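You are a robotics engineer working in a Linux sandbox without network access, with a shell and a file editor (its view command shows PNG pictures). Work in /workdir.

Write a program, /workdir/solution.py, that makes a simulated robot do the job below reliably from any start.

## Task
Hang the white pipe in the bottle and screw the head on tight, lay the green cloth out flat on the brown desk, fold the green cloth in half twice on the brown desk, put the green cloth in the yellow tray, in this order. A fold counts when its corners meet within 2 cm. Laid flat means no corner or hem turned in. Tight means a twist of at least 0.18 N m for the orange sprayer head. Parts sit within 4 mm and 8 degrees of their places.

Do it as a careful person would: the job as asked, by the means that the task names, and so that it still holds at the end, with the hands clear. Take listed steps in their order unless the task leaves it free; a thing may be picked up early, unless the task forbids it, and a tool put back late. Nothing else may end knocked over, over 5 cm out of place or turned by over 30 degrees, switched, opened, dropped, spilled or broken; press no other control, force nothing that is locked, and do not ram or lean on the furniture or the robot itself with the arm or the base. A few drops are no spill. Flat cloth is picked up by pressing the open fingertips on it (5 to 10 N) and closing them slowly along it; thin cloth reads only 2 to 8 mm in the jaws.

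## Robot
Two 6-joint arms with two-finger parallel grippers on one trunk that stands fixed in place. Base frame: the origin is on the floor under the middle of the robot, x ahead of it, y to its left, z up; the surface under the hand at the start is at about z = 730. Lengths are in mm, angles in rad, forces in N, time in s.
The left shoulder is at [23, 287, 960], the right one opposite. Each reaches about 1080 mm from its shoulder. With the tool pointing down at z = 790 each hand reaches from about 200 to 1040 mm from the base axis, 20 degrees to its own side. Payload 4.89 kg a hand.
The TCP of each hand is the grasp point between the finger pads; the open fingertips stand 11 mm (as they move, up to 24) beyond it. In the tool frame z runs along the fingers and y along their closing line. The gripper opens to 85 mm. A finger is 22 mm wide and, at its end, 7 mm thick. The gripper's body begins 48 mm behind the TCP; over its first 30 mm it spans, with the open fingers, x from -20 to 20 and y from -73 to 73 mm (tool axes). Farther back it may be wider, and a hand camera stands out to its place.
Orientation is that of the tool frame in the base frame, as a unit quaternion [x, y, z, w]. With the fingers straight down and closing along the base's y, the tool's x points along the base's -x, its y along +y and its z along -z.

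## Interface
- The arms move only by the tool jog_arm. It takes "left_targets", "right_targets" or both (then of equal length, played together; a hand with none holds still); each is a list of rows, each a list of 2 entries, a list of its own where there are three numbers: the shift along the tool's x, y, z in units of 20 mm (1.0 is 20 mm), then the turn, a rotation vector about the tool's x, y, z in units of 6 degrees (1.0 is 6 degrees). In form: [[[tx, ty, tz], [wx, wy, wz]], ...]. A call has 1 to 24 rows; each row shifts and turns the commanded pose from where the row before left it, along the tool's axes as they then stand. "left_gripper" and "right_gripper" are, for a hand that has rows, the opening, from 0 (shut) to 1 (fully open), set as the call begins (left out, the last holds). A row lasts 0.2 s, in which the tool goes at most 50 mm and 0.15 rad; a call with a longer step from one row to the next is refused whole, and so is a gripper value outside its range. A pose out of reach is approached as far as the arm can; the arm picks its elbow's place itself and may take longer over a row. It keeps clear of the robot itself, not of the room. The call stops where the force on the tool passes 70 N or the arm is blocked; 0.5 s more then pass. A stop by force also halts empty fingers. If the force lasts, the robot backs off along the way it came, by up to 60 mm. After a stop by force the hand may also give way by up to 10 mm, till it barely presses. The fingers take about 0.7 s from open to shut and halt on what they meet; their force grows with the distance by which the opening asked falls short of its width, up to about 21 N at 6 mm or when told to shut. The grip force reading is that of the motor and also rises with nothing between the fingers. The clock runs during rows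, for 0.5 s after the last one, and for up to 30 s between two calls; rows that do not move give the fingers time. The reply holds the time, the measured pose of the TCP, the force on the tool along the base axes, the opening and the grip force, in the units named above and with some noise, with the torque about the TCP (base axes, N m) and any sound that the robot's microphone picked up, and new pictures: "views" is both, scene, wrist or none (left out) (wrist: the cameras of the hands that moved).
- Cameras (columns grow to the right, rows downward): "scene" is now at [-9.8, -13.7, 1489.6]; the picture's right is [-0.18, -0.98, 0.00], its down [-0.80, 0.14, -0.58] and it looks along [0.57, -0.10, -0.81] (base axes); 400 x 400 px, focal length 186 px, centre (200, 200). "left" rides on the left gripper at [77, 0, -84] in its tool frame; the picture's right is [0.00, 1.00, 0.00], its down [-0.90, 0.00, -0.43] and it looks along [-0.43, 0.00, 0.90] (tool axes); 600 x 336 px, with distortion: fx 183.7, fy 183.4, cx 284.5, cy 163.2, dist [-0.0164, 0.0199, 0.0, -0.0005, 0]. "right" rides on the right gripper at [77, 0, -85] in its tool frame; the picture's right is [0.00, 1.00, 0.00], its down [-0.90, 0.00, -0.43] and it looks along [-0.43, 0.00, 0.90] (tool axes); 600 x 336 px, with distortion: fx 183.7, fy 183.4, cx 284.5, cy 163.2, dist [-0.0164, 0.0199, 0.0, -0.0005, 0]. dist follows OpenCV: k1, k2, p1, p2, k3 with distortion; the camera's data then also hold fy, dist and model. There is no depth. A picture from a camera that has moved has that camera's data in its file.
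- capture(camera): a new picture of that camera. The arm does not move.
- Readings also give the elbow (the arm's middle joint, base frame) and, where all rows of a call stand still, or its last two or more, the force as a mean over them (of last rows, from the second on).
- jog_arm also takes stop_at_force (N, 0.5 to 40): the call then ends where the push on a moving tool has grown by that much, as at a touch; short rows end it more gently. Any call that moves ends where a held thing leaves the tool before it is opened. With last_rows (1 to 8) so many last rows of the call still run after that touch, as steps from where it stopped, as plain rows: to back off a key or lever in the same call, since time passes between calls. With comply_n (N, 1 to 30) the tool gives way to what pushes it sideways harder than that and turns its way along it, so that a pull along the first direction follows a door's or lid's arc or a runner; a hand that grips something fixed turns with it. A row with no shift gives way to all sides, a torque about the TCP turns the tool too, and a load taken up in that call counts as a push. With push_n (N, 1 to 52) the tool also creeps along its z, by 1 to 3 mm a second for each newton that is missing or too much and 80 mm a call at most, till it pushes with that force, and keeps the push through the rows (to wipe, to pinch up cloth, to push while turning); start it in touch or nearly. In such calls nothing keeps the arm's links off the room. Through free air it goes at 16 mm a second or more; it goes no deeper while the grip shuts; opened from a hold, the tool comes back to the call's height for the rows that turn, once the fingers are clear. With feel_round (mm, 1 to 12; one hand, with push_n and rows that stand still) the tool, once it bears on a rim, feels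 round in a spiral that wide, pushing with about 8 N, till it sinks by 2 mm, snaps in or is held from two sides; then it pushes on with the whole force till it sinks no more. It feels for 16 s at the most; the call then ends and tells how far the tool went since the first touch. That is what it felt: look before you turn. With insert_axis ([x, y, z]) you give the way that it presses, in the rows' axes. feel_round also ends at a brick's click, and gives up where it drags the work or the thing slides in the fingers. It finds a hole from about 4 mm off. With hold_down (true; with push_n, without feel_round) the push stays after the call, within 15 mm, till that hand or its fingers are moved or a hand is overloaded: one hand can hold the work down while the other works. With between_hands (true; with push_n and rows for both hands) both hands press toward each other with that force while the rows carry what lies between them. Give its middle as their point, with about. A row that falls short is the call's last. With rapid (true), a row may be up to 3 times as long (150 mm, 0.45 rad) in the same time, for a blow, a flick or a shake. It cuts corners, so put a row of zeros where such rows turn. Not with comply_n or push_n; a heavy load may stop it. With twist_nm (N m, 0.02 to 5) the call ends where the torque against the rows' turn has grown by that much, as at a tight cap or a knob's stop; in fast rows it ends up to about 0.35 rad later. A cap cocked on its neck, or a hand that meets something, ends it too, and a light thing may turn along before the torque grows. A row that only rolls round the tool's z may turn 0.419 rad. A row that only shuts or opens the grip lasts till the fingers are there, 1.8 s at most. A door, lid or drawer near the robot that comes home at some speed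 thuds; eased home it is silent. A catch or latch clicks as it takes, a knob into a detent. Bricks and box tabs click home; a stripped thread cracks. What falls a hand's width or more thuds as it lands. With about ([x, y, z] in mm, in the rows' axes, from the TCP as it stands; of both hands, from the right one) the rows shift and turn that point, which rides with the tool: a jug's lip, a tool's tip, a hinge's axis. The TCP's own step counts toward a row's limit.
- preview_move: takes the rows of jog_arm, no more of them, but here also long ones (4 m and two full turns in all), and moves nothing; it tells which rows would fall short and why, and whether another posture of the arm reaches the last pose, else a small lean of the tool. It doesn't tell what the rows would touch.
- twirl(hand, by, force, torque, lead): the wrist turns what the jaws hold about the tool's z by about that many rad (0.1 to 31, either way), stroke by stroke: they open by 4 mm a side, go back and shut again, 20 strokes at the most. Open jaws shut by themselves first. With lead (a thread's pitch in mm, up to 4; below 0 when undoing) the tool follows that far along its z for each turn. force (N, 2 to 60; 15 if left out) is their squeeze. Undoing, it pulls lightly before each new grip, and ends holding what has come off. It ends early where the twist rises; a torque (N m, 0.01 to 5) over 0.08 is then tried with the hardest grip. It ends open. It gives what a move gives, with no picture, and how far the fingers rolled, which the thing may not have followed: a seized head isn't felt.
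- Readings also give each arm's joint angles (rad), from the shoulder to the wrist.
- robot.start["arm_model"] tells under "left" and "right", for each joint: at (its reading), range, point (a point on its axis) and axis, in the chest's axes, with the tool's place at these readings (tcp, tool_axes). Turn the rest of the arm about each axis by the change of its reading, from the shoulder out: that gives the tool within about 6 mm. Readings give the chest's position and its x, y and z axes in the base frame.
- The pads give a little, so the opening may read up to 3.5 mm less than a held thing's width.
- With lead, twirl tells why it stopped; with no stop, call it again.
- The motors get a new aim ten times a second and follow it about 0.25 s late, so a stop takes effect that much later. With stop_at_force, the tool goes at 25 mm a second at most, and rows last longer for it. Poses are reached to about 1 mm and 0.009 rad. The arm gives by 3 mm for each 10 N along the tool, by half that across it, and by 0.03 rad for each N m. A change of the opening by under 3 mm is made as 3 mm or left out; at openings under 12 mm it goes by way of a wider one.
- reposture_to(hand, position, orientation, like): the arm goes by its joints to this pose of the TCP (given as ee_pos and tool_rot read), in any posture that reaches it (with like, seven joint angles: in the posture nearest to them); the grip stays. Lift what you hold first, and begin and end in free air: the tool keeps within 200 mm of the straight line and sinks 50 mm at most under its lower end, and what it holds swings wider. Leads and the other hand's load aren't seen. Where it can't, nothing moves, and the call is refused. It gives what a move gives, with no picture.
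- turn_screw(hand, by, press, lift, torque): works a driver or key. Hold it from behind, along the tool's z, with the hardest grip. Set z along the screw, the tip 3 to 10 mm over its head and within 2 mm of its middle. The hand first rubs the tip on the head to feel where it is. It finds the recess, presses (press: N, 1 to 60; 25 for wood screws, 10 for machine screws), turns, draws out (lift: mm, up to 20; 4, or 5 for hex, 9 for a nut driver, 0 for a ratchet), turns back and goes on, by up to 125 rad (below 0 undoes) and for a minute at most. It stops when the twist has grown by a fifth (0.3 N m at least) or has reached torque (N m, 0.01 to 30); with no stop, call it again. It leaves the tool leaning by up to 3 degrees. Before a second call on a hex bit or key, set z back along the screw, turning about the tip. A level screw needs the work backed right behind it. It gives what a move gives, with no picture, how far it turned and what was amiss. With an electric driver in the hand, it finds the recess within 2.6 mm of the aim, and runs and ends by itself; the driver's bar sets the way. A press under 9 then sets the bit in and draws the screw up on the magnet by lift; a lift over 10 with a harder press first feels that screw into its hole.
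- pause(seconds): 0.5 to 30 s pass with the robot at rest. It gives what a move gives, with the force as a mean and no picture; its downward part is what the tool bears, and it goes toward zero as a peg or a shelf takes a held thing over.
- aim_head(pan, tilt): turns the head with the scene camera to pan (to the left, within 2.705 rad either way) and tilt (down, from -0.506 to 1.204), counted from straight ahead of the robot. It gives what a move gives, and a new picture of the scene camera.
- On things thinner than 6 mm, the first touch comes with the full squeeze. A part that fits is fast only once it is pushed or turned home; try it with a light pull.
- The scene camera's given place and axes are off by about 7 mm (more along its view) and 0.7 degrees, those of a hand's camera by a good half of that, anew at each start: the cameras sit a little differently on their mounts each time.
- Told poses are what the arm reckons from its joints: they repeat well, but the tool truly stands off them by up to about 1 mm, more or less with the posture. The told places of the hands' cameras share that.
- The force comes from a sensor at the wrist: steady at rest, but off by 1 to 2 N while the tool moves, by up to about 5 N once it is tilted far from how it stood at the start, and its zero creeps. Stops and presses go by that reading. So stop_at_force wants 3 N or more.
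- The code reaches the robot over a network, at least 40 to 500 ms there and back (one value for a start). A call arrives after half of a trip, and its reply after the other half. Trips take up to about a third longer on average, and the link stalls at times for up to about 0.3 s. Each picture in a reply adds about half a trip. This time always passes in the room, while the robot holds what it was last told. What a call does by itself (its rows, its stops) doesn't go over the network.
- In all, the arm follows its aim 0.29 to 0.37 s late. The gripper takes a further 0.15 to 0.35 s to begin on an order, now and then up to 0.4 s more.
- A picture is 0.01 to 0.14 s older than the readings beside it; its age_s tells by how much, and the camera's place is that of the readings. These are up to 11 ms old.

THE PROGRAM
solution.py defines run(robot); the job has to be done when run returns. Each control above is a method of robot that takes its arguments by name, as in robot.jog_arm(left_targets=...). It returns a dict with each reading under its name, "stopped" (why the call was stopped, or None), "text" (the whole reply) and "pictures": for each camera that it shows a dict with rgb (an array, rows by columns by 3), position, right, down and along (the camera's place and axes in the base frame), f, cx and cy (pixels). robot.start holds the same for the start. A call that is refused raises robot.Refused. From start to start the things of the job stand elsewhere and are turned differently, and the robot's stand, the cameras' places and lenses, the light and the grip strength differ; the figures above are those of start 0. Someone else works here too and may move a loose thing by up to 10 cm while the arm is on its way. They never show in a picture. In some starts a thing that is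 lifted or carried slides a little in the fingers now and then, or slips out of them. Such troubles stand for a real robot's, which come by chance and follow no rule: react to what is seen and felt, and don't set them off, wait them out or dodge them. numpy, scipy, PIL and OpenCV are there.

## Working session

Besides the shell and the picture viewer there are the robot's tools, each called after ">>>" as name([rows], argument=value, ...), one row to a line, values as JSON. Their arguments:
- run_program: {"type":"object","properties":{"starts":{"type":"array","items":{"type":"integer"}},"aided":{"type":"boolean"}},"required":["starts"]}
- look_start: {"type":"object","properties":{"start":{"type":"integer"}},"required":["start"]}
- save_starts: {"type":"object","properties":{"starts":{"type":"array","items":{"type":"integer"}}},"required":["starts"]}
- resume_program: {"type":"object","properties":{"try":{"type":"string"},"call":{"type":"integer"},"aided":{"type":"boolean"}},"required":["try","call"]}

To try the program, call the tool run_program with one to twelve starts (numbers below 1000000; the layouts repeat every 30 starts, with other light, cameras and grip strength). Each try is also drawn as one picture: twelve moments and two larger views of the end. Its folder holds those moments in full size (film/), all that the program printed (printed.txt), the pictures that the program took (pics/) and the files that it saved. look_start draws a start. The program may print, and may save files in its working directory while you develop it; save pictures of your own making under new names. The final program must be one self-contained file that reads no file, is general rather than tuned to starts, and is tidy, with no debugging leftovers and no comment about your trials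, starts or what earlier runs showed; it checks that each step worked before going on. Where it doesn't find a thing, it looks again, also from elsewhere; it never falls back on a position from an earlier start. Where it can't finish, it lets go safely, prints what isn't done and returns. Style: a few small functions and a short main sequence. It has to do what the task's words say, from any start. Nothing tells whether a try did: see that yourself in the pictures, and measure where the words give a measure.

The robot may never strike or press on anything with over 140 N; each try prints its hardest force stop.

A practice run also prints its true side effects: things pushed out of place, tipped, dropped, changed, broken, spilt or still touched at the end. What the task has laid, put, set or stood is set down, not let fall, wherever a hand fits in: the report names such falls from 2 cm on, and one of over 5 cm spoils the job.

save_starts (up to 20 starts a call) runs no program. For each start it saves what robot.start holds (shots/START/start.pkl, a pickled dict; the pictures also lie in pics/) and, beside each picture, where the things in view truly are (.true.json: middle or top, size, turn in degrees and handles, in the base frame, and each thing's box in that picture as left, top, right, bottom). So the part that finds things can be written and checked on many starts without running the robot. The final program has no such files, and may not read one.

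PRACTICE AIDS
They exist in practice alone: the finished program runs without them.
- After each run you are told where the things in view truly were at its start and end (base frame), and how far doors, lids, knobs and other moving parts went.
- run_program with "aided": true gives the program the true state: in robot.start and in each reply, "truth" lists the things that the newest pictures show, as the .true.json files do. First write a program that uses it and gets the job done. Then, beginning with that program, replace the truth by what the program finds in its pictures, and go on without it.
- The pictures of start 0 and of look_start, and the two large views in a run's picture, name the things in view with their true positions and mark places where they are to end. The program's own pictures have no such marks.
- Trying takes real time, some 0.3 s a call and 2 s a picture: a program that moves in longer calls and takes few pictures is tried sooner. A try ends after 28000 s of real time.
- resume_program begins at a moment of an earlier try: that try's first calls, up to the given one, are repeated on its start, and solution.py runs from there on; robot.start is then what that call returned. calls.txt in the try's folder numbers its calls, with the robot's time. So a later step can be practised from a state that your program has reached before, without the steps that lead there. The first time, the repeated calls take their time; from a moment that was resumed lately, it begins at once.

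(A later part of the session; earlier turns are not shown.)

```bash
cd /workdir/dev; cat core.py see.py
```

```text
from collections import namedtuple
from itertools import combinations

import cv2
import numpy as np
from scipy import ndimage
from scipy.optimize import least_squares
from scipy.spatial.transform import Rotation as Rot

UP = np.array([0.0, 0.0, 1.0])
HANDS = ("left", "right")
SIDE = {"left": 1, "right": -1}
STILL = [[0, 0, 0], [0, 0, 0]]
CAMERA_AT = np.array([77.0, 0.0, -84.5])
CAMERA_PITCH = 0.444


class Trouble(Exception):
    """A step that could not be done."""


def unit(v):
    v = np.asarray(v, float)
    return v / max(np.linalg.norm(v), 1e-9)


def dist(a, b):
    return float(np.linalg.norm(np.subtract(a, b)))


def way(angle):
    return np.array([np.cos(angle), np.sin(angle), 0.0])


def bearing(v):
    return float(np.arctan2(v[1], v[0]))


def normal(direction):
    return np.cross(UP, direction)


def wrap(angle):
    return (angle + np.pi) % (2 * np.pi) - np.pi


def at(p, z):
    return np.array([p[0], p[1], z], float)


def turn(rotvec):
    return Rot.from_rotvec(rotvec).as_matrix()


def tool_down(heading, lean=(0, 0, 0)):
    """Fingers down, camera side towards `heading`; the wrist then leans over by the level vector `lean` (rad)."""
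    return turn(np.cross(UP, lean)) @ np.column_stack([way(heading), -way(heading + np.pi / 2), -UP])


def heading_and_lean(R):
    """The inverse of tool_down."""
    back = -R[:, 2]
    lean = unit(back * [1, 1, 0]) * np.arccos(np.clip(back[2], -1, 1))
    return bearing(turn(-np.cross(UP, lean)) @ R[:, 0]), lean


def posture(hand, p, R):
    """For a tool pose: the arm's stretch, its last two joint angles, and the wrist's and forearm's ends."""
    base = np.array([60.0, 420.0 * SIDE[hand], 960.0])
    wrist = p - 242 * R[:, 2]
    w = wrist - base
    swing = bearing(w) + SIDE[hand] * np.arcsin(min(134 / np.hypot(w[0], w[1]), 1))
    across = way(swing + np.pi / 2)
    link = unit(np.cross(R[:, 2], across))
    forearm = wrist - 100 * link + 127 * SIDE[hand] * across
    roll = np.arctan2(np.cross(-link, R[:, 0]) @ R[:, 2], -link @ R[:, 0])
    return dist(forearm, base), np.arccos(np.clip(R[:, 2] @ across, -1, 1)), roll, wrist, forearm


def reachable(hand, p, R):
    stretch, bend, roll, _, _ = posture(hand, p, R)
    return 230 < stretch < 800 and 0.3 < bend < np.pi - 0.3 and abs(roll) < 2.9


def glide(hand, start, end, n):
    """n poses from start to end, rolling the way that keeps the wrist inside its range."""
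    (p0, R0), (p1, R1) = start, end
    (h0, lean0), (h1, lean1) = heading_and_lean(R0), heading_and_lean(R1)
    roll = posture(hand, p0, R0)[2] - posture(hand, p1, R1)[2]
    h1 = h0 + roll + wrap(h1 - h0 - roll)
    return [(p0 + (p1 - p0) * s, tool_down(h0 + (h1 - h0) * s, lean0 + (lean1 - lean0) * s))
            for s in np.arange(1, n + 1) / n]


def to_rows(start, poses):
    rows = []
    for (p0, R0), (p1, R1) in zip([start] + poses, poses):
        rows.append([(R0.T @ (p1 - p0) / 20).tolist(),
                     (Rot.from_matrix(R0.T @ R1).as_rotvec(degrees=True) / 6).tolist()])
    return rows


class Rig:
    """The robot with its newest readings, moved by poses in the base frame."""

    def __init__(self, robot):
        self.robot = robot
        self.now = robot.start
        self.camera_shift = {hand: np.zeros(3) for hand in HANDS}

    def pose(self, hand):
        return np.array(self.now[hand + "_ee_pos"]), Rot.from_quat(self.now[hand + "_tool_rot"]).as_matrix()

    def width(self, hand):
        return self.now[hand + "_width"]

    def force(self, hand):
        return np.array(self.now[hand + "_ft_force"])

    def jog(self, rows, grip=None, **options):
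        """Plays {hand: rows}; tells whether they ran to their end."""
        for hand, mm in (grip or {}).items():
            options[hand + "_gripper"] = float(np.clip(mm / 85, 0, 1))
        for first in range(0, len(next(iter(rows.values()))), 24):
            targets = {hand + "_targets": r[first:first + 24] for hand, r in rows.items()}
            self.now = self.robot.jog_arm(**targets, **options)
            if self.now["stopped"]:
                return False
        return True

    def travel(self, routes, step=40, grip=None, **options):
        """Moves the hands together through {hand: [(position, rotation or None), ...]}."""
        poses = {hand: [self.pose(hand)] for hand in routes}
        for goals in zip(*routes.values()):
            legs, n = {}, 1
            for hand, (p, R) in zip(routes, goals):
                start = poses[hand][-1]
                legs[hand] = start, (np.asarray(p, float), start[1] if R is None else R)
                probe = np.array(to_rows(start, glide(hand, *legs[hand], 12)))
                shift, spin = 12 * np.linalg.norm(probe, axis=2).max(axis=0)
                n = max(n, int(np.ceil(max(shift * 20 / step, spin / 1.35))))
            for hand in routes:
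                poses[hand] += glide(hand, *legs[hand], n)
        return self.jog({hand: to_rows(p[0], p[1:]) for hand, p in poses.items()}, grip, **options)

    def go(self, hand, p, R=None, grip=None, **options):
        return self.travel({hand: [(p, R)]}, grip=None if grip is None else {hand: grip}, **options)

    def shift(self, hand, by, **options):
        return self.go(hand, self.pose(hand)[0] + by, **options)

    def settle(self, hand, p, R, grip=None):
        """Goes to a pose and takes out what is left of the error."""
        self.go(hand, p, R, grip)
        self.go(hand, p, R)

    def grip(self, hand, mm, rows=1, **options):
        self.jog({hand: [STILL] * rows}, {hand: mm}, **options)
        return self.width(hand)

    def look(self, hand):
        p, R = self.pose(hand)
        view = View(self.robot.capture(camera=hand)["pictures"][hand], R @ self.camera_shift[hand])
        for part in gripper_parts(self.width(hand)):
            view.hide(p + part @ R.T)
        return view

    def look_from(self, hand, eye, heading, pitch=0.0, grip=None):
        self.go(hand, *camera_pose(eye, heading, pitch), grip=grip)
        return self.look(hand)


def gripper_parts(opening):
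    """Corner points of both fingers and the palm (tool frame)."""
    y, tip = opening / 2, 25 - 14 * (opening / 85) ** 3
    finger = np.array([[x, a, z] for x in (-14, 14) for a, z in
                       ((y - 2, tip), (y + 11, tip), (y + 40, tip - 52), (80, -62), (y - 4, -45))])
    return finger, finger * [1, -1, 1], lattice([-38, 38], [-45, 45], [-55, -70])


def camera_pose(eye, heading, pitch=0.0):
    """The tool pose that puts its camera at `eye`, looking `pitch` away from straight down."""
    R = tool_down(heading, way(heading) * (pitch - CAMERA_PITCH))
    return np.asarray(eye, float) - R @ CAMERA_AT, R


class View:
    """A picture and the geometry of its camera."""

    def __init__(self, picture, shift=0.0):
        self.rgb = np.asarray(picture["rgb"])
        self.eye = np.array(picture["position"], float) + shift
        self.axes = np.array([picture["right"], picture["down"], picture["along"]], float)
        f = picture["f"]
        self.K = np.array([[f, 0, picture["cx"]], [0, picture.get("fy", f), picture["cy"]], [0, 0, 1]])
        self.lens = np.array(picture.get("dist", np.zeros(5)), float)
        self.clear = np.ones(self.rgb.shape[:2], np.float32)

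    def pixels(self, points):
        c = (np.asarray(points, float) - self.eye) @ self.axes.T
        depth = np.maximum(c[..., 2], 1e-3)
        x, y = c[..., 0] / depth, c[..., 1] / depth
        k1, k2, p1, p2, k3 = self.lens
        r2 = np.minimum(x * x + y * y, 5.0)
        gain = 1 + r2 * (k1 + r2 * (k2 + r2 * k3))
        x, y = x * gain + 2 * p1 * x * y + p2 * (r2 + 2 * x * x), y * gain + p1 * (r2 + 2 * y * y) + 2 * p2 * x * y
        return np.stack([self.K[0, 0] * x + self.K[0, 2], self.K[1, 1] * y + self.K[1, 2]], -1)

    def hide(self, points):
        cv2.fillConvexPoly(self.clear, cv2.convexHull(self.pixels(points).astype(np.int32)), 0)

    def rays(self, pixels):
        xy = cv2.undistortPoints(np.asarray(pixels, float).reshape(-1, 1, 2), self.K, self.lens)[:, 0]
        return np.column_stack([xy, np.ones(len(xy))]) @ self.axes

    def on_plane(self, pixels, z):
        rays = self.rays(pixels)
        return self.eye + rays * ((z - self.eye[2]) / rays[:, 2])[:, None]

    def sample(self, points, image=None):
        uv = np.clip(self.pixels(points), -1e4, 1e4).astype(np.float32)
        return cv2.remap(self.rgb if image is None else image, uv[..., 0], uv[..., 1], cv2.INTER_LINEAR)




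# ---- Seeing

DESK = 730.0


def smooth(image, sigma):
    return cv2.GaussianBlur(np.asarray(image, np.float32), (0, 0), sigma)


def disc(radius):
    return cv2.getStructuringElement(cv2.MORPH_ELLIPSE, (2 * radius + 1,) * 2)


def lattice(*axes):
    return np.stack(np.meshgrid(*axes, indexing="ij"), -1).reshape(-1, len(axes))


def climb(score, start, steps, rounds=4):
    """The parameters near `start` with the best score; `score` rates many rows of parameters at once."""
    best, steps = np.array(start, float), np.array(steps, float)
    for _ in range(rounds):
        trials = best + lattice(*[np.arange(-3, 4)] * len(best)) * steps
        scores = score(trials)
        best, steps = trials[np.argmax(scores)], steps / 2.5
    return best, float(scores.max())


def finger_outline(margin):
    """Points along the edges of both open finger pads, `margin` outside them (tool frame)."""
    x, y, z = 11 + margin, 42.5 - margin, 7.5 + margin
    edges = [([x, 44, z], [x, 47.5, z]), ([9, y, z], [-9, y, z]), ([-x, y, 5], [-x, y, -19])]
    half = np.vstack([np.linspace(a, b, 10) for a, b in edges])
    return np.vstack([half, half * [1, -1, 1]])


def camera_error(view, p, R):
    """How far the camera sits off its told place (tool frame), from where the open fingers show."""
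    light = np.log(smooth(view.rgb.mean(2), 0.6) + 8)

    def contrast(shifts, margin=0.7, cap=2.0):
        outer, inner = (view.sample(p + (finger_outline(m) - shifts[:, None]) @ R.T, light) for m in (margin, -margin))
        return np.minimum(outer - inner, cap).mean(1)

    trials = lattice(np.arange(-11, 12), np.arange(-11, 12), np.arange(-18, 19, 1.5))
    return climb(contrast, trials[np.argmax(contrast(trials, 1.2, 0.5))], [0.5, 0.5, 0.8])[0]


class Plan:
    """A level square of the room as a view shows it from above; rows run along x, columns along y."""

    def __init__(self, view, centre, half, z, pitch):
        self.origin, self.pitch = at(centre, z) - [half, half, 0], pitch
        n = int(2 * half / pitch) + 1
        self.points = self.place(np.indices((n, n)).transpose(1, 2, 0))
        self.rgb = view.sample(self.points).astype(np.float32)
        self.seen = view.sample(self.points, view.clear) > 0.99

    def place(self, cells):
        cells = np.asarray(cells, float)
        return self.origin + np.concatenate([cells, 0 * cells[..., :1]], -1) * self.pitch

    def read(self, image, points):
        cells = (np.asarray(points)[..., :2] - self.origin[:2]) / self.pitch
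        return ndimage.map_coordinates(image, np.moveaxis(cells, -1, 0), order=1, output=np.float32)


def placed(shape, poses):
    """The flat points of `shape` moved by each of the poses (x, y, angle)."""
    c, s = np.cos(poses[:, 2:3]), np.sin(poses[:, 2:3])
    u, v = np.transpose(shape)[:2]
    return np.stack([poses[:, :1] + c * u - s * v, poses[:, 1:2] + s * u + c * v], -1)


def likeness(samples, pattern):
    """The correlation of each row of samples with a pattern."""
    samples = samples - samples.mean(-1, keepdims=True)
    return samples @ unit(pattern - pattern.mean()) / (np.linalg.norm(samples, axis=-1) + 1e-6)


Corner = namedtuple("Corner", "fit place sides")
Box = namedtuple("Box", "middle ahead left depth width")


class Cloth:
    """The cloth as one view shows it: the desk points it covers, and those of its own corners that lie open."""

    def __init__(self, view, around):
        self.plan = plan = Plan(view, around, 330, DESK + 2, 2.0)
        rgb = smooth(plan.rgb, 0.5) + 4
        green, blue = np.log(rgb[..., 1] / rgb[..., 0]), np.log(rgb[..., 2] / rgb[..., 0])
        plain = plan.seen & (green < np.median(green[plan.seen]))
        green, blue = green - np.median(green[plain]), blue - np.median(blue[plain])
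        green = (green - 0.6 * np.maximum(smooth(blue, 1), 0)) * plan.seen
        strong = smooth(green, 1.5) > 0.15
        self.found = strong.sum() > 150
        if self.found:
            self.green = green / np.percentile(green[strong], 80)
            self.mask = self.outline()
            self.points = plan.place(np.argwhere(self.mask))
            self.middle = self.points.mean(0)
            self.hull = cv2.convexHull(self.points[:, :2].astype(np.float32))

    def outline(self):
        mask = cv2.morphologyEx((smooth(self.green, 0.7) > 0.3).astype(np.uint8), cv2.MORPH_CLOSE, disc(3))
        labels, n = ndimage.label(mask)
        weight = ndimage.sum(self.green > 0.6, labels, np.arange(1, n + 1))
        near = np.unique(labels[ndimage.distance_transform_edt(labels != 1 + np.argmax(weight)) < 42])
        mask = np.isin(labels, [k for k in near if k and weight[k - 1] > 15]).astype(np.uint8)
        return cv2.morphologyEx(mask, cv2.MORPH_CLOSE, disc(36))

    def corner_fit(self, poses, mirror):
        """How well the plaid fits a corner at each pose, the angle being that of the short side."""
        inside = lattice(np.arange(2, 48, 3.0), np.arange(2, 50, 3.0))
        rim = np.array([p for a in range(-8, 45, 6) for b in (-5, -11) for p in ((a, b), (b, a))])
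        u, v = inside.T
        plaid = 0.7 * np.cos(2 * np.pi * (u - 15.5) / 16.3) * (u > 6) - np.cos(2 * np.pi * (v - 1.5) / 13.5)
        cloth, desk = (self.plan.read(self.green, placed(s * [1, mirror], poses)) for s in (inside, rim))
        return likeness(cloth, plaid) - 2 * np.maximum(desk - 0.1, 0).mean(1)

    def corners(self):
        """The open corners, best first, each with the ways along its short and its long side."""
        found = []
        edge = max(cv2.findContours(self.mask, cv2.RETR_EXTERNAL, cv2.CHAIN_APPROX_NONE)[0], key=len)
        for point in self.plan.place(cv2.approxPolyDP(edge, 4, True)[:, 0, ::-1]):
            near = self.points[np.linalg.norm(self.points - point, axis=1) < 35]
            if len(near) > 420:
                continue
            for mirror in (1, -1):
                angle = bearing(near.mean(0) - point) - mirror * np.pi / 4
                trials = [*point[:2], angle] + lattice(*[np.arange(-12, 13, 3)] * 2, np.arange(-0.5, 0.55, 0.125))
                start = trials[np.argmax(self.corner_fit(trials, mirror))]
                pose, fit = climb(lambda poses: self.corner_fit(poses, mirror), start, [0.8, 0.8, 0.03], 1)
                corner = Corner(fit, at(pose, DESK), (way(pose[2]), way(pose[2] + mirror * np.pi / 2)))
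                if not self.surrounds(corner.place + 15 * corner.sides[0] - 25 * corner.sides[1]):
                    found.append(corner)
        found.sort(key=lambda corner: -corner.fit)
        return [c for k, c in enumerate(found) if c.fit > 0.3 and all(dist(c.place, b.place) > 35 for b in found[:k])]

    def surrounds(self, point):
        return cv2.pointPolygonTest(self.hull, (float(point[0]), float(point[1])), False) > 0

    def tip(self, direction):
        """The outermost point of the cloth in a direction, and the way from there into the cloth."""
        reach = self.points @ direction
        tip = self.points[reach > reach.max() - 2].mean(0)
        return tip, unit(self.points[np.linalg.norm(self.points - tip, axis=1) < 45].mean(0) - tip)

    def box(self):
        """The smallest rectangle round the cloth."""
        centre, (depth, width), degrees = cv2.minAreaRect(self.hull)
        ahead = way(np.radians(degrees))
        if abs(ahead[0]) < abs(ahead[1]):
            ahead, depth, width = normal(ahead), width, depth
        ahead = ahead * np.sign(ahead[0])
        return Box(at(centre, DESK), ahead, normal(ahead), depth, width)

    def gaps(self):
        """How far the cloth stays from each corner of its box."""
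        return [np.linalg.norm(self.points[:, :2] - p, axis=1).min() for p in cv2.boxPoints(cv2.minAreaRect(self.hull))]

    def area(self):
        return len(self.points) * self.plan.pitch ** 2
```

```bash
cd /workdir/dev; cat parts.py bottle.py e34.py tell.py
```

```text
FLOOR, RIM, NECK = DESK + 4, DESK + 53, DESK + 154
TRAY = (270.0, 226.0)
Thing = namedtuple("Thing", "fit place heading")


def tint(rgb, a, b):
    """How much one colour channel outweighs another."""
    rgb = np.asarray(rgb, np.float32) + 12
    return np.log(rgb[..., a] / rgb[..., b])


def biggest(mask):
    labels, _ = ndimage.label(mask)
    return labels == 1 + np.argmax(np.bincount(labels.ravel(), minlength=2)[1:])


def blobs(plan, image, size, count):
    """The places where an image is brightest against its surroundings."""
    image = smooth(image, size) - smooth(image, 3 * size)
    cells = np.argwhere((image == ndimage.maximum_filter(image, 7)) & plan.seen)
    return plan.place(cells[np.argsort(-image[tuple(cells.T)])[:count]])


def match(plan, image, seeds, edges, step):
    """Fits edges (u0, v0, u1, v1) and their mirror images, each brighter by `step` on its left, round one of the seeds."""
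    ends = np.array(edges + [(u1, -v1, u0, -v0) for u0, v0, u1, v1 in edges], float).reshape(-1, 2, 2)
    points = np.vstack([np.linspace(a, b, 8) for a, b in ends])
    left = np.repeat([unit(b - a)[::-1] * [-1, 1] for a, b in ends], 8, 0)

    def contrasts(poses, gaps=(2.5, -5), cap=step):
        inner, outer = (plan.read(image, placed(points + gap * left, poses)) for gap in gaps)
        return np.clip((inner - outer) / cap, -1, 1).reshape(len(poses), len(ends), 8).mean(2)

    def fit(poses):
        each = contrasts(poses)
        return (each.mean(1) + each.min(1)) / 2

    trials = [np.array([[*seed[:2], angle] for angle in np.arange(0, 2 * np.pi, 0.025)]) for seed in seeds]
    starts = np.array([poses[np.argmax(contrasts(poses).mean(1))] for poses in trials])
    starts = starts[np.argsort(-contrasts(starts).mean(1))[:8]]
    pose, best = max((climb(fit, start, [2, 2, 0.03], 2) for start in starts), key=lambda result: result[1])
    pose, _ = climb(lambda poses: contrasts(poses, (2, -2), 9 * step).mean(1), pose, [1, 1, 0.015], 3)
    return Thing(best, at(pose, DESK), pose[2])


def find_tray(view, around):
    """The tray's middle and the way along its longer side."""
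    plan = Plan(view, around, 340, RIM, 2.0)
    yellow = ndimage.binary_closing(smooth(tint(plan.rgb, 0, 2), 0.7) * plan.seen > 0.8, disc(3))
    outline = plan.place(np.argwhere(biggest(yellow)))[:, :2].astype(np.float32)
    if len(outline) < 500:
        return Thing(0, at(around, DESK), 0)
    middle, sides, degrees = cv2.minAreaRect(outline)
    fit = 1 - dist(sorted(sides, reverse=True), TRAY) / 40
    return Thing(fit, at(middle, DESK), np.radians(degrees + 90 * (sides[1] > sides[0])))


def find_pipe(view, around):
    """The pipe's flange and the way from there to its short end."""
    plan = Plan(view, around, 260, FLOOR + 10, 1.0)
    pale = smooth(tint(plan.rgb, 2, 0) + 0.5 * np.log(plan.rgb[..., 2] + 12), 0.8)
    edges = [(-135, -2.5, -80, -2.5), (-75, -2.5, -20, -2.5), (-7, -9, 2, -9), (6, -6, 12, -6), (15.5, -4, 15.5, 0)]
    return match(plan, pale, blobs(plan, pale, 5, 60), edges, 0.8)


def find_head(view, around):
    """The axis of the head's collar and the way its nozzle points."""
    plan = Plan(view, around, 230, FLOOR + 60, 1.0)
    r, g, b = np.moveaxis(smooth(plan.rgb, 0.7) + 10, -1, 0)
    red = np.clip((r - g - 0.48 * (r - b)) / r / 0.15, 0, 1)
    white = np.clip(1 - (g - b) / r / 0.5, 0, 1) * (1 - red) - red
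    edges = [(-58, -9, -36, -9), (-32, -9, -12, -9), (-7, -4, -7, 0), (3, -6.5, -3, -6.5)]
    nozzle = match(plan, white, blobs(plan, red, 4, 10), edges, 0.5)
    return nozzle._replace(place=nozzle.place - 42 * way(nozzle.heading))


def find_bottle(view, around):
    """The bottle's axis, from the pale ring under its neck."""
    plan = Plan(view, around, 230, NECK - 30, 1.0)
    light = np.log(smooth(plan.rgb[..., 2], 0.7) + 12)
    grey = np.clip(1 - abs(smooth(tint(plan.rgb, 0, 2), 1)) / 0.5, 0, 1) * plan.seen
    circle = np.array([way(a)[:2] for a in np.arange(0, 2 * np.pi, np.pi / 16)])

    def ring(places, inner=14.5, outer=19.5, cap=0.3):
        pale, dark, plain = (plan.read(image, places[:, None, :2] + r * circle) for image, r in ((light, inner), (light, outer), (grey, inner)))
        return np.minimum((pale - dark) / cap, np.minimum(3 * plain, 1)).mean(1)

    trials = plan.points[::2, ::2].reshape(-1, 3)
    start = trials[np.argmax(ring(trials))]
    place, _ = climb(lambda places: ring(places, 15.5, 18.5, 0.6), start[:2], [0.8, 0.8], 2)
    return Thing(ring(start[None])[0], at(place, DESK), 0)


def rough_place(view, strength):
    """The desk point in the middle of the largest patch where a colour is strong, as the scene camera shows it."""
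    plan = Plan(view, [640, 0], 560, DESK + 30, 5.0)
    patch = biggest((smooth(strength(plan.rgb), 1) > 0) & plan.seen & (abs(plan.points[..., 0] - 640) < 380))
    return at(plan.points[patch].mean(0), DESK) if patch.any() else None


def pipe_direction(view, p, R, top, down):
    """The way that the held pipe points (tool frame), from a view of its side; None if it does not show."""
    pale = smooth(tint(view.rgb, 2, 0) + np.log(view.rgb[..., 2] + 12.0), 0.6)
    poses = lattice(np.arange(-7, 7.5), [0], np.arange(-0.5, 0.5, 0.008)) + [0, 0, np.arctan2(down[2], down[0])]
    poses[:, :2] = top[::2] + poses[:, :1] * [down[2], -down[0]]
    tube, left, right = (view.sample(p + placed(lattice(np.arange(40, 150, 4), [v]), poses) @ R.T[::2], pale) for v in (0, 6, -6))
    ridge = np.clip(abs(2 * tube - left - right) - abs(left - right), 0, 0.3).mean(1)
    angle = poses[np.argmax(ridge), 2]
    log('! pd %d %.1f' % (ridge.max() * 100, np.degrees(wrap(angle - np.arctan2(down[2], down[0])))), ((poses[np.argmax(ridge), :2] - top[::2]) @ [down[2], -down[0]]).round())
    return np.array([np.cos(angle), 0, np.sin(angle)]) if ridge.max() > 0.12 else None


# ---- The tray and the bottle

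BASE = {hand: np.array([60.0, 420.0 * SIDE[hand], DESK]) for hand in HANDS}
STUB, BODY, LIP = 10.8, 18.0, 14.5
ABOVE = NECK + 100
POINTING = -2.45


def fly(rig, p, R, grip=None):
    """Takes the right hand to a pose over the tray without touching the bottle."""
    here = rig.pose("right")[0]
    if here[2] < ABOVE - 5:
        rig.go("right", at(here, ABOVE))
    rig.travel({"right": [(at(p, max(p[2], ABOVE)), R), (p, R)]}, grip=grip and {"right": grip})
    rig.go("right", p, R)


def holds(rig, width):
    return abs(rig.width("right") - width) < 2.5


def rolled(p, R, lowest, highest):
    """R turned about the fingers until the right wrist's roll lies between two angles."""
    roll = posture("right", p, R)[2]
    return R @ turn(UP * (np.clip(roll, lowest, highest) - roll))


def sightings(rig, find, around, least):
    """Whatever `find` makes out near a point, from one viewpoint after another."""
    for dx, dy in 2 * [(-40, 0), (-150, 70), (50, -70), (40, 130), (-130, -70), (110, 30)]:
        eye = np.clip(at(around, 1090) + [dx, dy, 0], [300, -320, 0], [720, 300, 1090])
        fly(rig, *camera_pose(eye, np.pi, 0.25), grip=85)
        thing = find(rig.look("right"), around)
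        tell(rig, find, thing)
        if thing.fit > least:
            yield thing
    raise Trouble("no luck with the " + find.__name__[5:])


def look_down(rig, neck, R):
    """The bottle as the right camera sees it from straight above its last known place."""
    fly(rig, at(neck - R @ CAMERA_AT, ABOVE), R)
    bottle = find_bottle(rig.look("right"), neck)
    tell(rig, find_bottle, bottle)
    return bottle


def find_neck(rig, neck):
    """The bottle's axis, as the mean of looks from two opposite sides."""
    seen = []
    for heading in 4 * [1.0, 1.0 + np.pi]:
        bottle = look_down(rig, neck, tool_down(heading))
        seen = seen[-1:] + [bottle.place] if bottle.fit > 0.75 and dist(bottle.place, neck) < 15 else []
        if len(seen) == 2 and dist(*seen) < 10:
            return np.mean(seen, 0)
        neck = bottle.place if bottle.fit > 0.6 else neck
    raise Trouble("lost sight of the bottle")


def check_neck(rig, neck, R):
    """The bottle's axis, found anew if it has been moved."""
    return neck if dist(look_down(rig, neck, R).place, neck) < 6 else find_neck(rig, neck)


def clearance(p, R, neck):
    """How far the hand and its camera stay from the bottle's axis."""
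    return min(dist((p + R @ part)[:2], neck[:2]) for part in ([0, 40, -60], [0, -40, -60], [60, 0, -85]))


def rim_grasp(tray, neck, by):
    """A place to take the tray's rim that is clear of the bottle and in easy reach all the way."""
    def ease(grasp):
        p, R = grasp
        return min(clearance(p, R, neck), 130) + 0.2 * p[1] - 0.1 * p[0] - 999 * (not all(reachable("right", q, R) for q in (p, p + by)))

    sides = [(way(tray.heading + k * np.pi / 2), TRAY[k % 2] / 2 - 5) for k in range(4)]
    return max(((at(tray.place + half * out + s * normal(out), RIM + 7), tool_down(bearing(out) + side))
                for out, half in sides for s in (-40, 0, 40) for side in (np.pi / 2, -np.pi / 2)), key=ease)


def slide_tray(rig, tray, neck, by):
    """Slides the tray by its rim; tells where it and the bottle then stand, and how far the hand has moved them."""
    goal, moved = tray.place + by, np.zeros(3)
    for _ in range(5):
        by = goal - tray.place
        if np.linalg.norm(by) < 20:
            return tray, neck, moved
        p, R = rim_grasp(tray, neck, by)
        fly(rig, p + 45 * UP, R, 44)
        if rig.go("right", p, R, step=8, stop_at_force=5) and abs(rig.grip("right", 0, 3) - LIP) < 4:
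            rig.go("right", p + by, R, step=10)
        log('! rim', rig.width('right'), by.round())
        by = at(rig.pose("right")[0] - p, 0)
        let_go(rig, ["right"], 40)
        was, tray = tray, next(sightings(rig, find_tray, tray.place + by, 0.6))
        neck, moved = neck + tray.place - was.place, moved + by
    raise Trouble("the tray would not slide")


def draw_tray_near(rig, around):
    """Finds the tray and slides it to where both hands get at the bottle."""
    tray = next(sightings(rig, find_tray, around, 0.6))
    neck = next(sightings(rig, find_bottle, tray.place, 0.75)).place
    x = np.clip(tray.place[0] + 510 - neck[0], 485, 560)
    return slide_tray(rig, tray, neck, at([x, -275], DESK) - tray.place)


def pipe_grasp(pipe):
    out = way(pipe.heading)
    R = tool_down(pipe.heading, 0.2 * out)
    p = at(pipe.place + 16.5 * out - 13 * R[:, 2], FLOOR + 27.5)
    return p, rolled(p, R, -2.95, 2.95)


def head_grasp(head):
    p = at(head.place, FLOOR + 57)
    return p, min((tool_down(head.heading + a) for a in (0, np.pi)), key=lambda R: abs(posture("right", p, R)[2]))


def pick(rig, find, grasp, width, around):
    """Picks up the pipe or the head; tells how it lay and where the hand took it."""
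    for thing in sightings(rig, find, around, 0.62):
        p, R = grasp(thing)
        fly(rig, p + 85 * UP - 45 * R[:, 0], R, 60)
        close = find(rig.look("right"), thing.place)
        tell(rig, find, close)
        if close.fit > 0.45 and dist(close.place, thing.place) < 10 and abs(wrap(close.heading - thing.heading)) < 0.2:
            p, R = grasp(close)
            rig.settle("right", p - 40 * R[:, 2], R, width + 20)
            if rig.go("right", p, R, step=5, stop_at_force=4) and abs(rig.grip("right", 0, 3) - width) < 2.5:
                rig.go("right", at(p, ABOVE), step=30)
                if holds(rig, width):
                    return close, p, R
            log('! missed', rig.width('right'))
            rig.grip("right", width + 20, 2)


def put_back(rig, p, R, width):
    """Sets what the hand may still hold down where it was taken."""
    if rig.width("right") > 3:
        fly(rig, p + 40 * UP, R)
        rig.go("right", p, R, step=4, stop_at_force=4)
        rig.grip("right", width + 20, 2)


def stand_up(rig, neck, top, down):
    """Holds the pipe upright over the neck, as the left camera confirms; tells the hand's rotation, or None."""
    leaning = tool_down(POINTING, -1.3 * way(POINTING))
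    side = POINTING - np.pi / 2
    eye = camera_pose(at(neck + 280 * way(side), 1150), side, 0.95)
    rig.go("right", at(neck, NECK + 175), tool_down(POINTING, -0.5 * way(POINTING)))
    for _ in range(4):
        R = turn(np.cross(leaning @ down, -UP)) @ leaning
        rig.travel({"right": [(at(neck, NECK + 174) - R @ top, R)] * 2, "left": [eye] * 2})
        seen = pipe_direction(rig.look("left"), *rig.pose("right"), top, down)
        if seen is None or dist(seen, down) < 0.025:
            return None if seen is None else turn(np.cross(R @ (seen + down) / 2, -UP)) @ R
        down = seen


def hang_pipe(rig, tray, neck):
    for _ in range(5):
        neck = find_neck(rig, neck)
        pipe, p, R = pick(rig, find_pipe, pipe_grasp, STUB, tray.place)
        top = R.T @ (at(pipe.place + 15.5 * way(pipe.heading), FLOOR + 12.5) - p) * [1, 0, 1]
        down = unit(R.T @ (-way(pipe.heading) - 0.07 * UP) * [1, 0, 1])
        neck = check_neck(rig, neck, tool_down(POINTING))
        upright = stand_up(rig, neck, top, down) if holds(rig, STUB) else None
        seated = False
        if upright is not None:
            rig.go("right", at(neck, NECK + 172) - upright @ top, upright)
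            if rig.go("right", at(neck, NECK + 42) - upright @ top, upright, step=5, stop_at_force=3):
                seated = not rig.go("right", at(neck, NECK + 6) - upright @ top, upright, step=3, stop_at_force=4)
            height = (rig.pose("right")[0] + upright @ top)[2] - NECK
            log('! seat', height, seated)
            seated = seated and height < 27
            if seated:
                rig.grip("right", 35, 2)
            rig.go("right", at(rig.pose("right")[0], NECK + (100 if seated else 190)), step=15)
        rig.go("left", *PARK["left"])
        if seated:
            return neck
        put_back(rig, p, R, STUB)
    raise Trouble("the pipe would not go into the bottle")


def hold_bottle(rig, neck):
    toward = way(bearing(neck - BASE["left"]) - 0.15)
    R = tool_down(bearing(-toward), -toward)
    p = at(neck, FLOOR + 84) - 8 * R[:, 2]
    rig.go("left", p - 130 * R[:, 2] + 40 * UP, R, grip=85)
    rig.settle("left", p - 70 * R[:, 2], R)
    rig.go("left", p, R, step=8, stop_at_force=6)
    log('! hold', rig.grip('left', 0, 3))
    return abs(rig.width("left") - 53) < 4


def leave_bottle(rig):
    if dist(rig.pose("left")[0], PARK["left"][0]) > 20:
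        rig.grip("left", 85, 2)
        rig.shift("left", -120 * rig.pose("left")[1][:, 2])
        rig.go("left", *PARK["left"])


def head_height(rig):
    return rig.pose("right")[0][2] - NECK


def set_head_on(rig, neck, R):
    """Lowers the held head onto the neck and steadies the bottle; tells whether the head reached the thread."""
    rig.settle("right", at(neck, NECK + 88), R)
    touched = not rig.go("right", at(neck, NECK + 42), R, step=4, stop_at_force=5)
    log('! touch', head_height(rig))
    if not (touched and holds(rig, BODY) and head_height(rig) < 65 and hold_bottle(rig, neck)):
        return False
    for _ in range(3):
        if head_height(rig) < 55.7:
            return head_height(rig) > 47
        sank = not rig.jog({"right": [STILL] * 3}, push_n=12, feel_round=5)
        log('! felt', head_height(rig), sank)
        rig.go("right", at(neck, rig.pose("right")[0][2] - 1))
        if sank:
            return head_height(rig) < 57
    return False


def twist(rig, angle, **options):
    n = int(np.ceil(angle / 0.2))
    return rig.jog({"right": [[[0, 0, 0], [0, 0, np.degrees(angle / n) / 6]]] * n + [STILL] * 2}, push_n=8, **options)


def regrip(rig):
    """Takes the head again half a turn back."""
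    rig.shift("right", 2 * UP)
    rig.grip("right", 50, 2)
    p, R = rig.pose("right")
    rig.travel({"right": [(p + 40 * UP, R @ turn(-UP * a)) for a in (0, np.pi / 2, np.pi)]})
    rig.settle("right", at(p, NECK + 68), R @ turn(-UP * np.pi))
    rig.go("right", at(p, NECK + 49), step=5, stop_at_force=5)
    rig.grip("right", 0, 3)


def tighten(rig):
    """Turns the head until the twist rises, then in small steps until it is firm; tells whether it got there."""
    rig.jog({"right": [STILL] * 3}, push_n=12)
    idle, careful = rig.now["right_torque"][2], 0
    for _ in range(45):
        room = 2.92 - posture("right", *rig.pose("right"))[2]
        if room < 0.1:
            regrip(rig)
        elif careful:
            twist(rig, 0.04)
            careful -= 1
            log('! T', rig.now["right_torque"][2] - idle)
            if rig.now["right_torque"][2] - idle > 0.3:
                return True
        elif not twist(rig, min(room, 4.2), twist_nm=0.15):
            careful = 10
            log('! snug', head_height(rig))
    return False


def head_top(rig, neck):
    """How high the head's top stands over the neck, by touch."""
    rig.go("right", at(neck, NECK + 90), grip=0)
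    rig.go("right", at(neck, NECK + 60), step=3, stop_at_force=4)
    height = head_height(rig) - 25
    rig.go("right", at(neck, ABOVE))
    return height


def screw_head(rig, tray, neck):
    for _ in range(6):
        neck = find_neck(rig, neck)
        _, p, R = pick(rig, find_head, head_grasp, BODY, tray.place)
        wound = rolled(at(neck, ABOVE), tool_down(np.pi), -2.85, -2.85)
        neck = check_neck(rig, neck, wound)
        if set_head_on(rig, neck, wound):
            break
        rig.go("right", at(rig.pose("right")[0], ABOVE + 10))
        leave_bottle(rig)
        put_back(rig, p, R, BODY)
    else:
        raise Trouble("the head would not go onto the neck")
    tight = tighten(rig)
    neck = at(rig.pose("right")[0], DESK)
    rig.shift("right", 2 * UP)
    let_go(rig, ["right"], 50)
    top = head_top(rig, neck)
    log('! top', top)
    leave_bottle(rig)
    if not tight or top > 51:
        raise Trouble("the head did not come tight")
    return neck

def run(robot):
    robot, rig = begin(robot)
    rig.go('left', *PARK['left'])
    try:
        guess = rough_place(View(robot.start['pictures']['scene']), lambda rgb: tint(rgb, 0, 2) - 0.9)
        tray, neck, moved = draw_tray_near(rig, guess)
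        neck = hang_pipe(rig, tray, neck)
        neck = screw_head(rig, tray, neck)
        slide_tray(rig, next(sightings(rig, find_tray, tray.place, 0.6)), neck, -moved)
    except Trouble as e: log('! TROUBLE', e)
    T = robot.truth; log('! end', np.array(T['orange sprayer head']['centre'])[2], np.array(T['suction pipe']['centre'])[2], 't%d' % rig.now['t'])

def tell(rig, find, thing):
    kind = find.__name__[5:]; T = rig.robot.truth
    t = T.get({'tray': 'yellow tray', 'pipe': 'suction pipe', 'head': 'orange sprayer head', 'bottle': 'small bottle'}[kind])
    if not t: return log('! %s%d' % (kind[0], thing.fit * 100))
    c, a = at(t['centre'], DESK), np.radians(t['yaw'])
    if kind == 'pipe': c = c + 62.5 * way(thing.heading)
    if kind == 'head': c = c + 14.5 * way(a)
    log('! %s%d/%.0f' % (kind[0], thing.fit * 100, dist(c, thing.place)))
```

```bash
cd /workdir/dev; cat cloth.py dbg.py pre.py; cat seq.py
```

```text
# ---- The cloth

SIDES = (276.0, 314.0)
TOUCH = DESK + 25
X, Y = way(0), way(np.pi / 2)
PARK = {"left": ([430, 480, 1100], tool_down(np.pi)), "right": ([430, -300, 1100], tool_down(np.pi))}


def across(direction, prefer=np.pi):
    """The tool rotation whose jaws close along a level direction."""
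    heading = bearing(direction) + np.pi / 2
    return tool_down(min((heading, heading + np.pi), key=lambda h: abs(wrap(h - prefer))))


def turned(R, was, becomes):
    return turn(UP * wrap(bearing(becomes) - bearing(was))) @ R


def survey(rig, around, height=420, hand="left"):
    return Cloth(rig.look_from(hand, at(around, DESK + height), np.pi, 0.25, grip=85), around)


def touch_down(rig, spots, opening):
    """Sets the fingertips on the cloth at {hand: (point, rotation)}."""
    rig.travel({h: [(at(rig.pose(h)[0], max(rig.pose(h)[0][2], 860)), None), (at(p, 860), R), (at(p, TOUCH + 22), R)]
                for h, (p, R) in spots.items()}, grip={h: opening for h in spots})
    for hand, (p, R) in spots.items():
        rig.go(hand, at(p, TOUCH - 12), R, step=4, stop_at_force=4)


def lift(rig, hands, height=90):
    rig.travel({h: [(rig.pose(h)[0] + height * UP, None)] for h in hands})


def drag(rig, spots, by):
    """Slides the cloth along the desk under the shut fingers."""
    touch_down(rig, spots, 0)
    rig.travel({h: [(rig.pose(h)[0] + by, None)] for h in spots}, step=12, push_n=4)
    lift(rig, spots)


def pinch(rig, hand, p, R, opening=42, press=7):
    """Pinches up the cloth; tells whether the hand holds it."""
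    touch_down(rig, {hand: (p, R)}, opening)
    rig.grip(hand, 0, 5, push_n=press)
    rig.go(hand, rig.pose(hand)[0] + 8 * UP, grip=0, step=4)
    return rig.width(hand) > 0.5


def let_go(rig, hands, opening=50):
    rig.jog({h: [STILL] * 2 for h in hands}, {h: opening for h in hands})
    lift(rig, hands)


def trail(rig, y, R):
    """Lets the cloth hang from the left hand and draws it out along the desk."""
    path = [(-150, 430), (-130, 380), (30, 275), (160, 140), (235, 40)]
    rig.travel({"left": [(at(rig.pose("left")[0], 900), None)] + [([510, y + s, TOUCH + z], R) for s, z in path]}, step=28)


def hold_up(rig, turns, middle, span):
    """Lifts the cloth with both hands to `middle` and pulls it taut along y, by `span` at most; tells the span."""
    (left, _), (right, _) = starts = [rig.pose(h) for h in HANDS]
    half, centre = min(dist(left, right), span) * 0.47, (left + right) / 2
    swing, routes = bearing(left - right), {}
    for hand, start in zip(HANDS, starts):
        routes[hand] = [(at(centre, 0.3 * centre[2] + 0.7 * middle[2]) + SIDE[hand] * half * way(swing), None)]
        for s, (p, R) in zip((1 / 3, 2 / 3, 1), glide(hand, (at(centre, middle[2]), start[1]), (middle, turns[hand]), 3)):
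            routes[hand].append((p + SIDE[hand] * half * way(swing + s * wrap(np.pi / 2 - swing)), R))
    rig.travel(routes, step=25)
    if not rig.travel({h: [(middle + SIDE[h] * span / 2 * Y, None)] for h in HANDS}, step=3, stop_at_force=3):
        span = dist(rig.pose("left")[0], rig.pose("right")[0]) - 6
        rig.travel({h: [(middle + SIDE[h] * span / 2 * Y, None)] for h in HANDS})
    return span


def swing_rows(length):
    return np.array([(-145, 0), (140, -50), (105, -105), (80, -110), (40, -30)]) * [min(1, length / 220 + 0.1), (length - 5) / 295]


def fling(rig, hands, direction, length):
    """Swings the hanging cloth down so that it lands stretched out behind the hands."""
    ends = {h: at(rig.pose(h)[0] + (swing_rows(length)[:, 0].sum() + 30) * direction, TOUCH + 4) for h in hands}
    rig.jog({h: [[(rig.pose(h)[1].T @ (s * direction + z * UP) / 20).tolist(), [0, 0, 0]] for s, z in swing_rows(length)] for h in hands},
            rapid=True)
    rig.travel({h: [(p - 8 * direction + 5 * UP, None), (p, None)] for h, p in ends.items()}, step=15)


def fling_both(rig, y, turns, span, length, ahead, end=None):
    end = end or (740 if ahead > 0 else 380)
    span = hold_up(rig, turns, np.array([end - ahead * (swing_rows(length)[:, 0].sum() + 30), y, TOUCH + length + 30]), span)
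    log('span', span)
    fling(rig, HANDS, ahead * X, length)
    return span


def hem_spot(cloth, corner, k, gap):
    """The place to pinch a corner's side k, `gap` from the corner, and how far the hem strays from that side."""
    along, inward = corner.sides[k], corner.sides[1 - k]
    offsets = cloth.points - corner.place
    stray = []
    for s in (gap - 18, gap, gap + 18):
        depth = offsets[abs(offsets @ along - s) < 4] @ inward
        stray.append(depth.min() if len(depth) else 99)
    return corner.place + gap * along + (np.clip(stray[1], -15, 15) + 15) * inward, np.abs(stray).max()


def open_edges(corners):
    """The pairs of corners that share a side, best first: (corner for the left hand, for the right, side)."""
    pairs = []
    for pair in combinations([c for c in corners if c.fit > 0.5], 2):
        a, b = sorted(pair, key=lambda c: -c.place[1])
        chord = b.place - a.place
        for k in (0, 1):
            straight = min(a.sides[k] @ unit(chord), -b.sides[k] @ unit(chord))
            if straight > 0.8 and -60 < np.linalg.norm(chord) - SIDES[k] < 20 and a.sides[1 - k] @ b.sides[1 - k] > 0:
                pairs.append((a.fit + b.fit + straight + 0.3 * abs(unit(chord)[1]), (a, b, k)))
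    return [pair for _, pair in sorted(pairs, key=lambda pair: -pair[0])]
import pickle, os, sys, time, traceback
def things(r):
    return {x['name']: x for x in r.get('truth') or []}
def fmt(x):
    if isinstance(x, np.ndarray): return str(np.round(x, 1).tolist())
    if isinstance(x, (float, np.floating)): return '%.2f' % x
    return str(x)
def log(*a):
    with open('log.txt', 'a') as f: print(*[fmt(x) for x in a], file=f)
def extra(r):
    return [l[:200] for l in r['text'].split('\n') if not l.startswith(('left_', 'right_', 'chest', 'head pan', 't:', 'right joints', 'left joints', 'stops so far'))]
def truth_line(r):
    T = things(r); out = []
    for k in ('small bottle', 'suction pipe', 'orange sprayer head', 'yellow tray'):
        if k in T: out.append('%s %s y%d t%d' % (k.split()[-1], [int(v) for v in T[k]['centre']], T[k]['yaw'], T[k]['tilt']))
    c = T.get('green cloth')
    if c: out.append('cloth %s %.2f top %d' % ([[int(v) for v in p] for p in c['own_corners']], c['lies_open'], c['top_z']))
    return out
class Spy:
    def __init__(s, robot):
        s.r = robot; s.start = robot.start; s.Refused = robot.Refused; s.n = 0; s.seen = {}; s.last = robot.start; s.truth = things(robot.start)
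    def __getattr__(s, name):
        def call(**kw):
            r = getattr(s.r, name)(**kw); s.n += 1
            f = sys._getframe(1); who = []
            while f is not None:
                if f.f_code.co_filename.endswith('solution.py') and f.f_code.co_name not in ('jog', 'travel', 'go', 'shift', 'run', 'look', 'main', '<listcomp>'): who.append(f.f_code.co_name)
                f = f.f_back
            who = '<'.join(who[:3])
            s.truth.update(things(r))
            if name == 'capture':
                cam = kw['camera']
                pickle.dump(dict(pic=r['pictures'][cam], truth=things(r), who=who, cam=cam, **({'shift': s.rig.camera_shift[cam]} if getattr(s.__dict__.get('rig'), 'camera_shift', {}).get(cam, np.zeros(1)).any() else {}), now={k: v for k, v in s.last.items() if k.startswith(('left_', 'right_'))}), open('c%03d.pkl' % s.n, 'wb'))
                log('#%d' % s.n, 'capture', cam, who)
            elif 't' in r and 'left_ee_pos' in r:
                s.last = r
                hs = [h for h in HANDS if h + '_targets' in kw or kw.get('hand') == h]
                log('#%d' % s.n, 't%.0f' % r['t'], who, {k: v for k, v in kw.items() if not k.endswith('_targets')} or '', *['%s %s F%s Tz%.2f w%.1f g%.0f' % (h[0], r[h + '_ee_pos'], [round(v) for v in r[h + '_ft_force']], r[h + '_torque'][2], r[h + '_width'], r[h + '_grasp_force']) for h in hs], *extra(r))
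            else: log('#%d' % s.n, name, who, r['text'][:300].replace('\n', ' | '))
            new = [l for l in truth_line(r) if s.seen.get(l.split()[0]) != l]
            for l in new: s.seen[l.split()[0]] = l
            if new: log('      =', *new)
            return r
        return call

def begin(robot):
    robot = Spy(robot); rig = Rig(robot); robot.rig = rig
    if 'left' in robot.start.get('pictures', {}) and robot.start['t'] == 0:
        for h in HANDS: rig.camera_shift[h] = camera_error(View(robot.start['pictures'][h]), *rig.pose(h))
    else:
        for h in HANDS:
            if rig.width(h) > 80: rig.camera_shift[h] = camera_error(rig.look(h), *rig.pose(h))
    log('shift', *rig.camera_shift.values())
    return robot, rig
def work_y(robot):
    t = robot.truth['yellow tray']; a = np.radians(t['yaw'])
    return max(t['centre'][1] + 135 * abs(np.sin(a)) + 113 * abs(np.cos(a)) + 210, 70)
LAY = [(594,196),(634,144),(540,185),(583,212),(713,280),(691,148),(584,294),(571,212),(707,222),(602,219),(635,299),(595,271),(639,293),(632,118),(648,342),(657,351),(589,209),(645,240),(617,284),(713,117),(683,246),(615,275),(502,239),(662,330),(652,204),(691,235),(582,201),(584,170),(624,182),(563,337)]
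def layout(robot):
    c = robot.truth['green cloth']['centre']
    return int(np.argmin([dist(c[:2], p) for p in LAY]))
#!/usr/bin/env python3
"""seq.py run: per start, the sequence of surveys and sweeps"""
import sys,glob,re
for r in sorted(glob.glob(f'/workdir/runs/{sys.argv[1]}_start*'), key=lambda r: int(r.split('start')[1])):
    out=[];op='';ok=''
    for l in open(r+'/log.txt'):
        m=re.search(r'cloth \[\[.*\]\] ([0-9.]+) top',l)
        if m: op=m.group(1)[-2:] if m.group(1)[0]=='0' else '100'
        if 'capture' in l and 'survey' in l: out.append('%s:%s'%(l.split()[0],op))
        m=re.search(r"^#\d+ t\d+ pinch\S* \{[^}]*gripper': 0.0\}",l)
        if m and 'push_n' not in l: out.append('p('+','.join('%s/%s'%w for w in re.findall(r' w([0-9.]+) g(\d+)',l))+')')
        if 'span' in l: out.append(('D' if 'diag' in l else 'S')+l.split('span')[1].split()[0].split('.')[0])
        if 'left the tool' in l: out.append('SLIP')
        if 'out of reach' in l: out.append('REACH')
        if 'blocked' in l or 'its limit' in l: out.append('HIT')
        if l.startswith('!'): out.append(l[1:].strip())
    print(r.split('start')[1]+':',' '.join(out))
```

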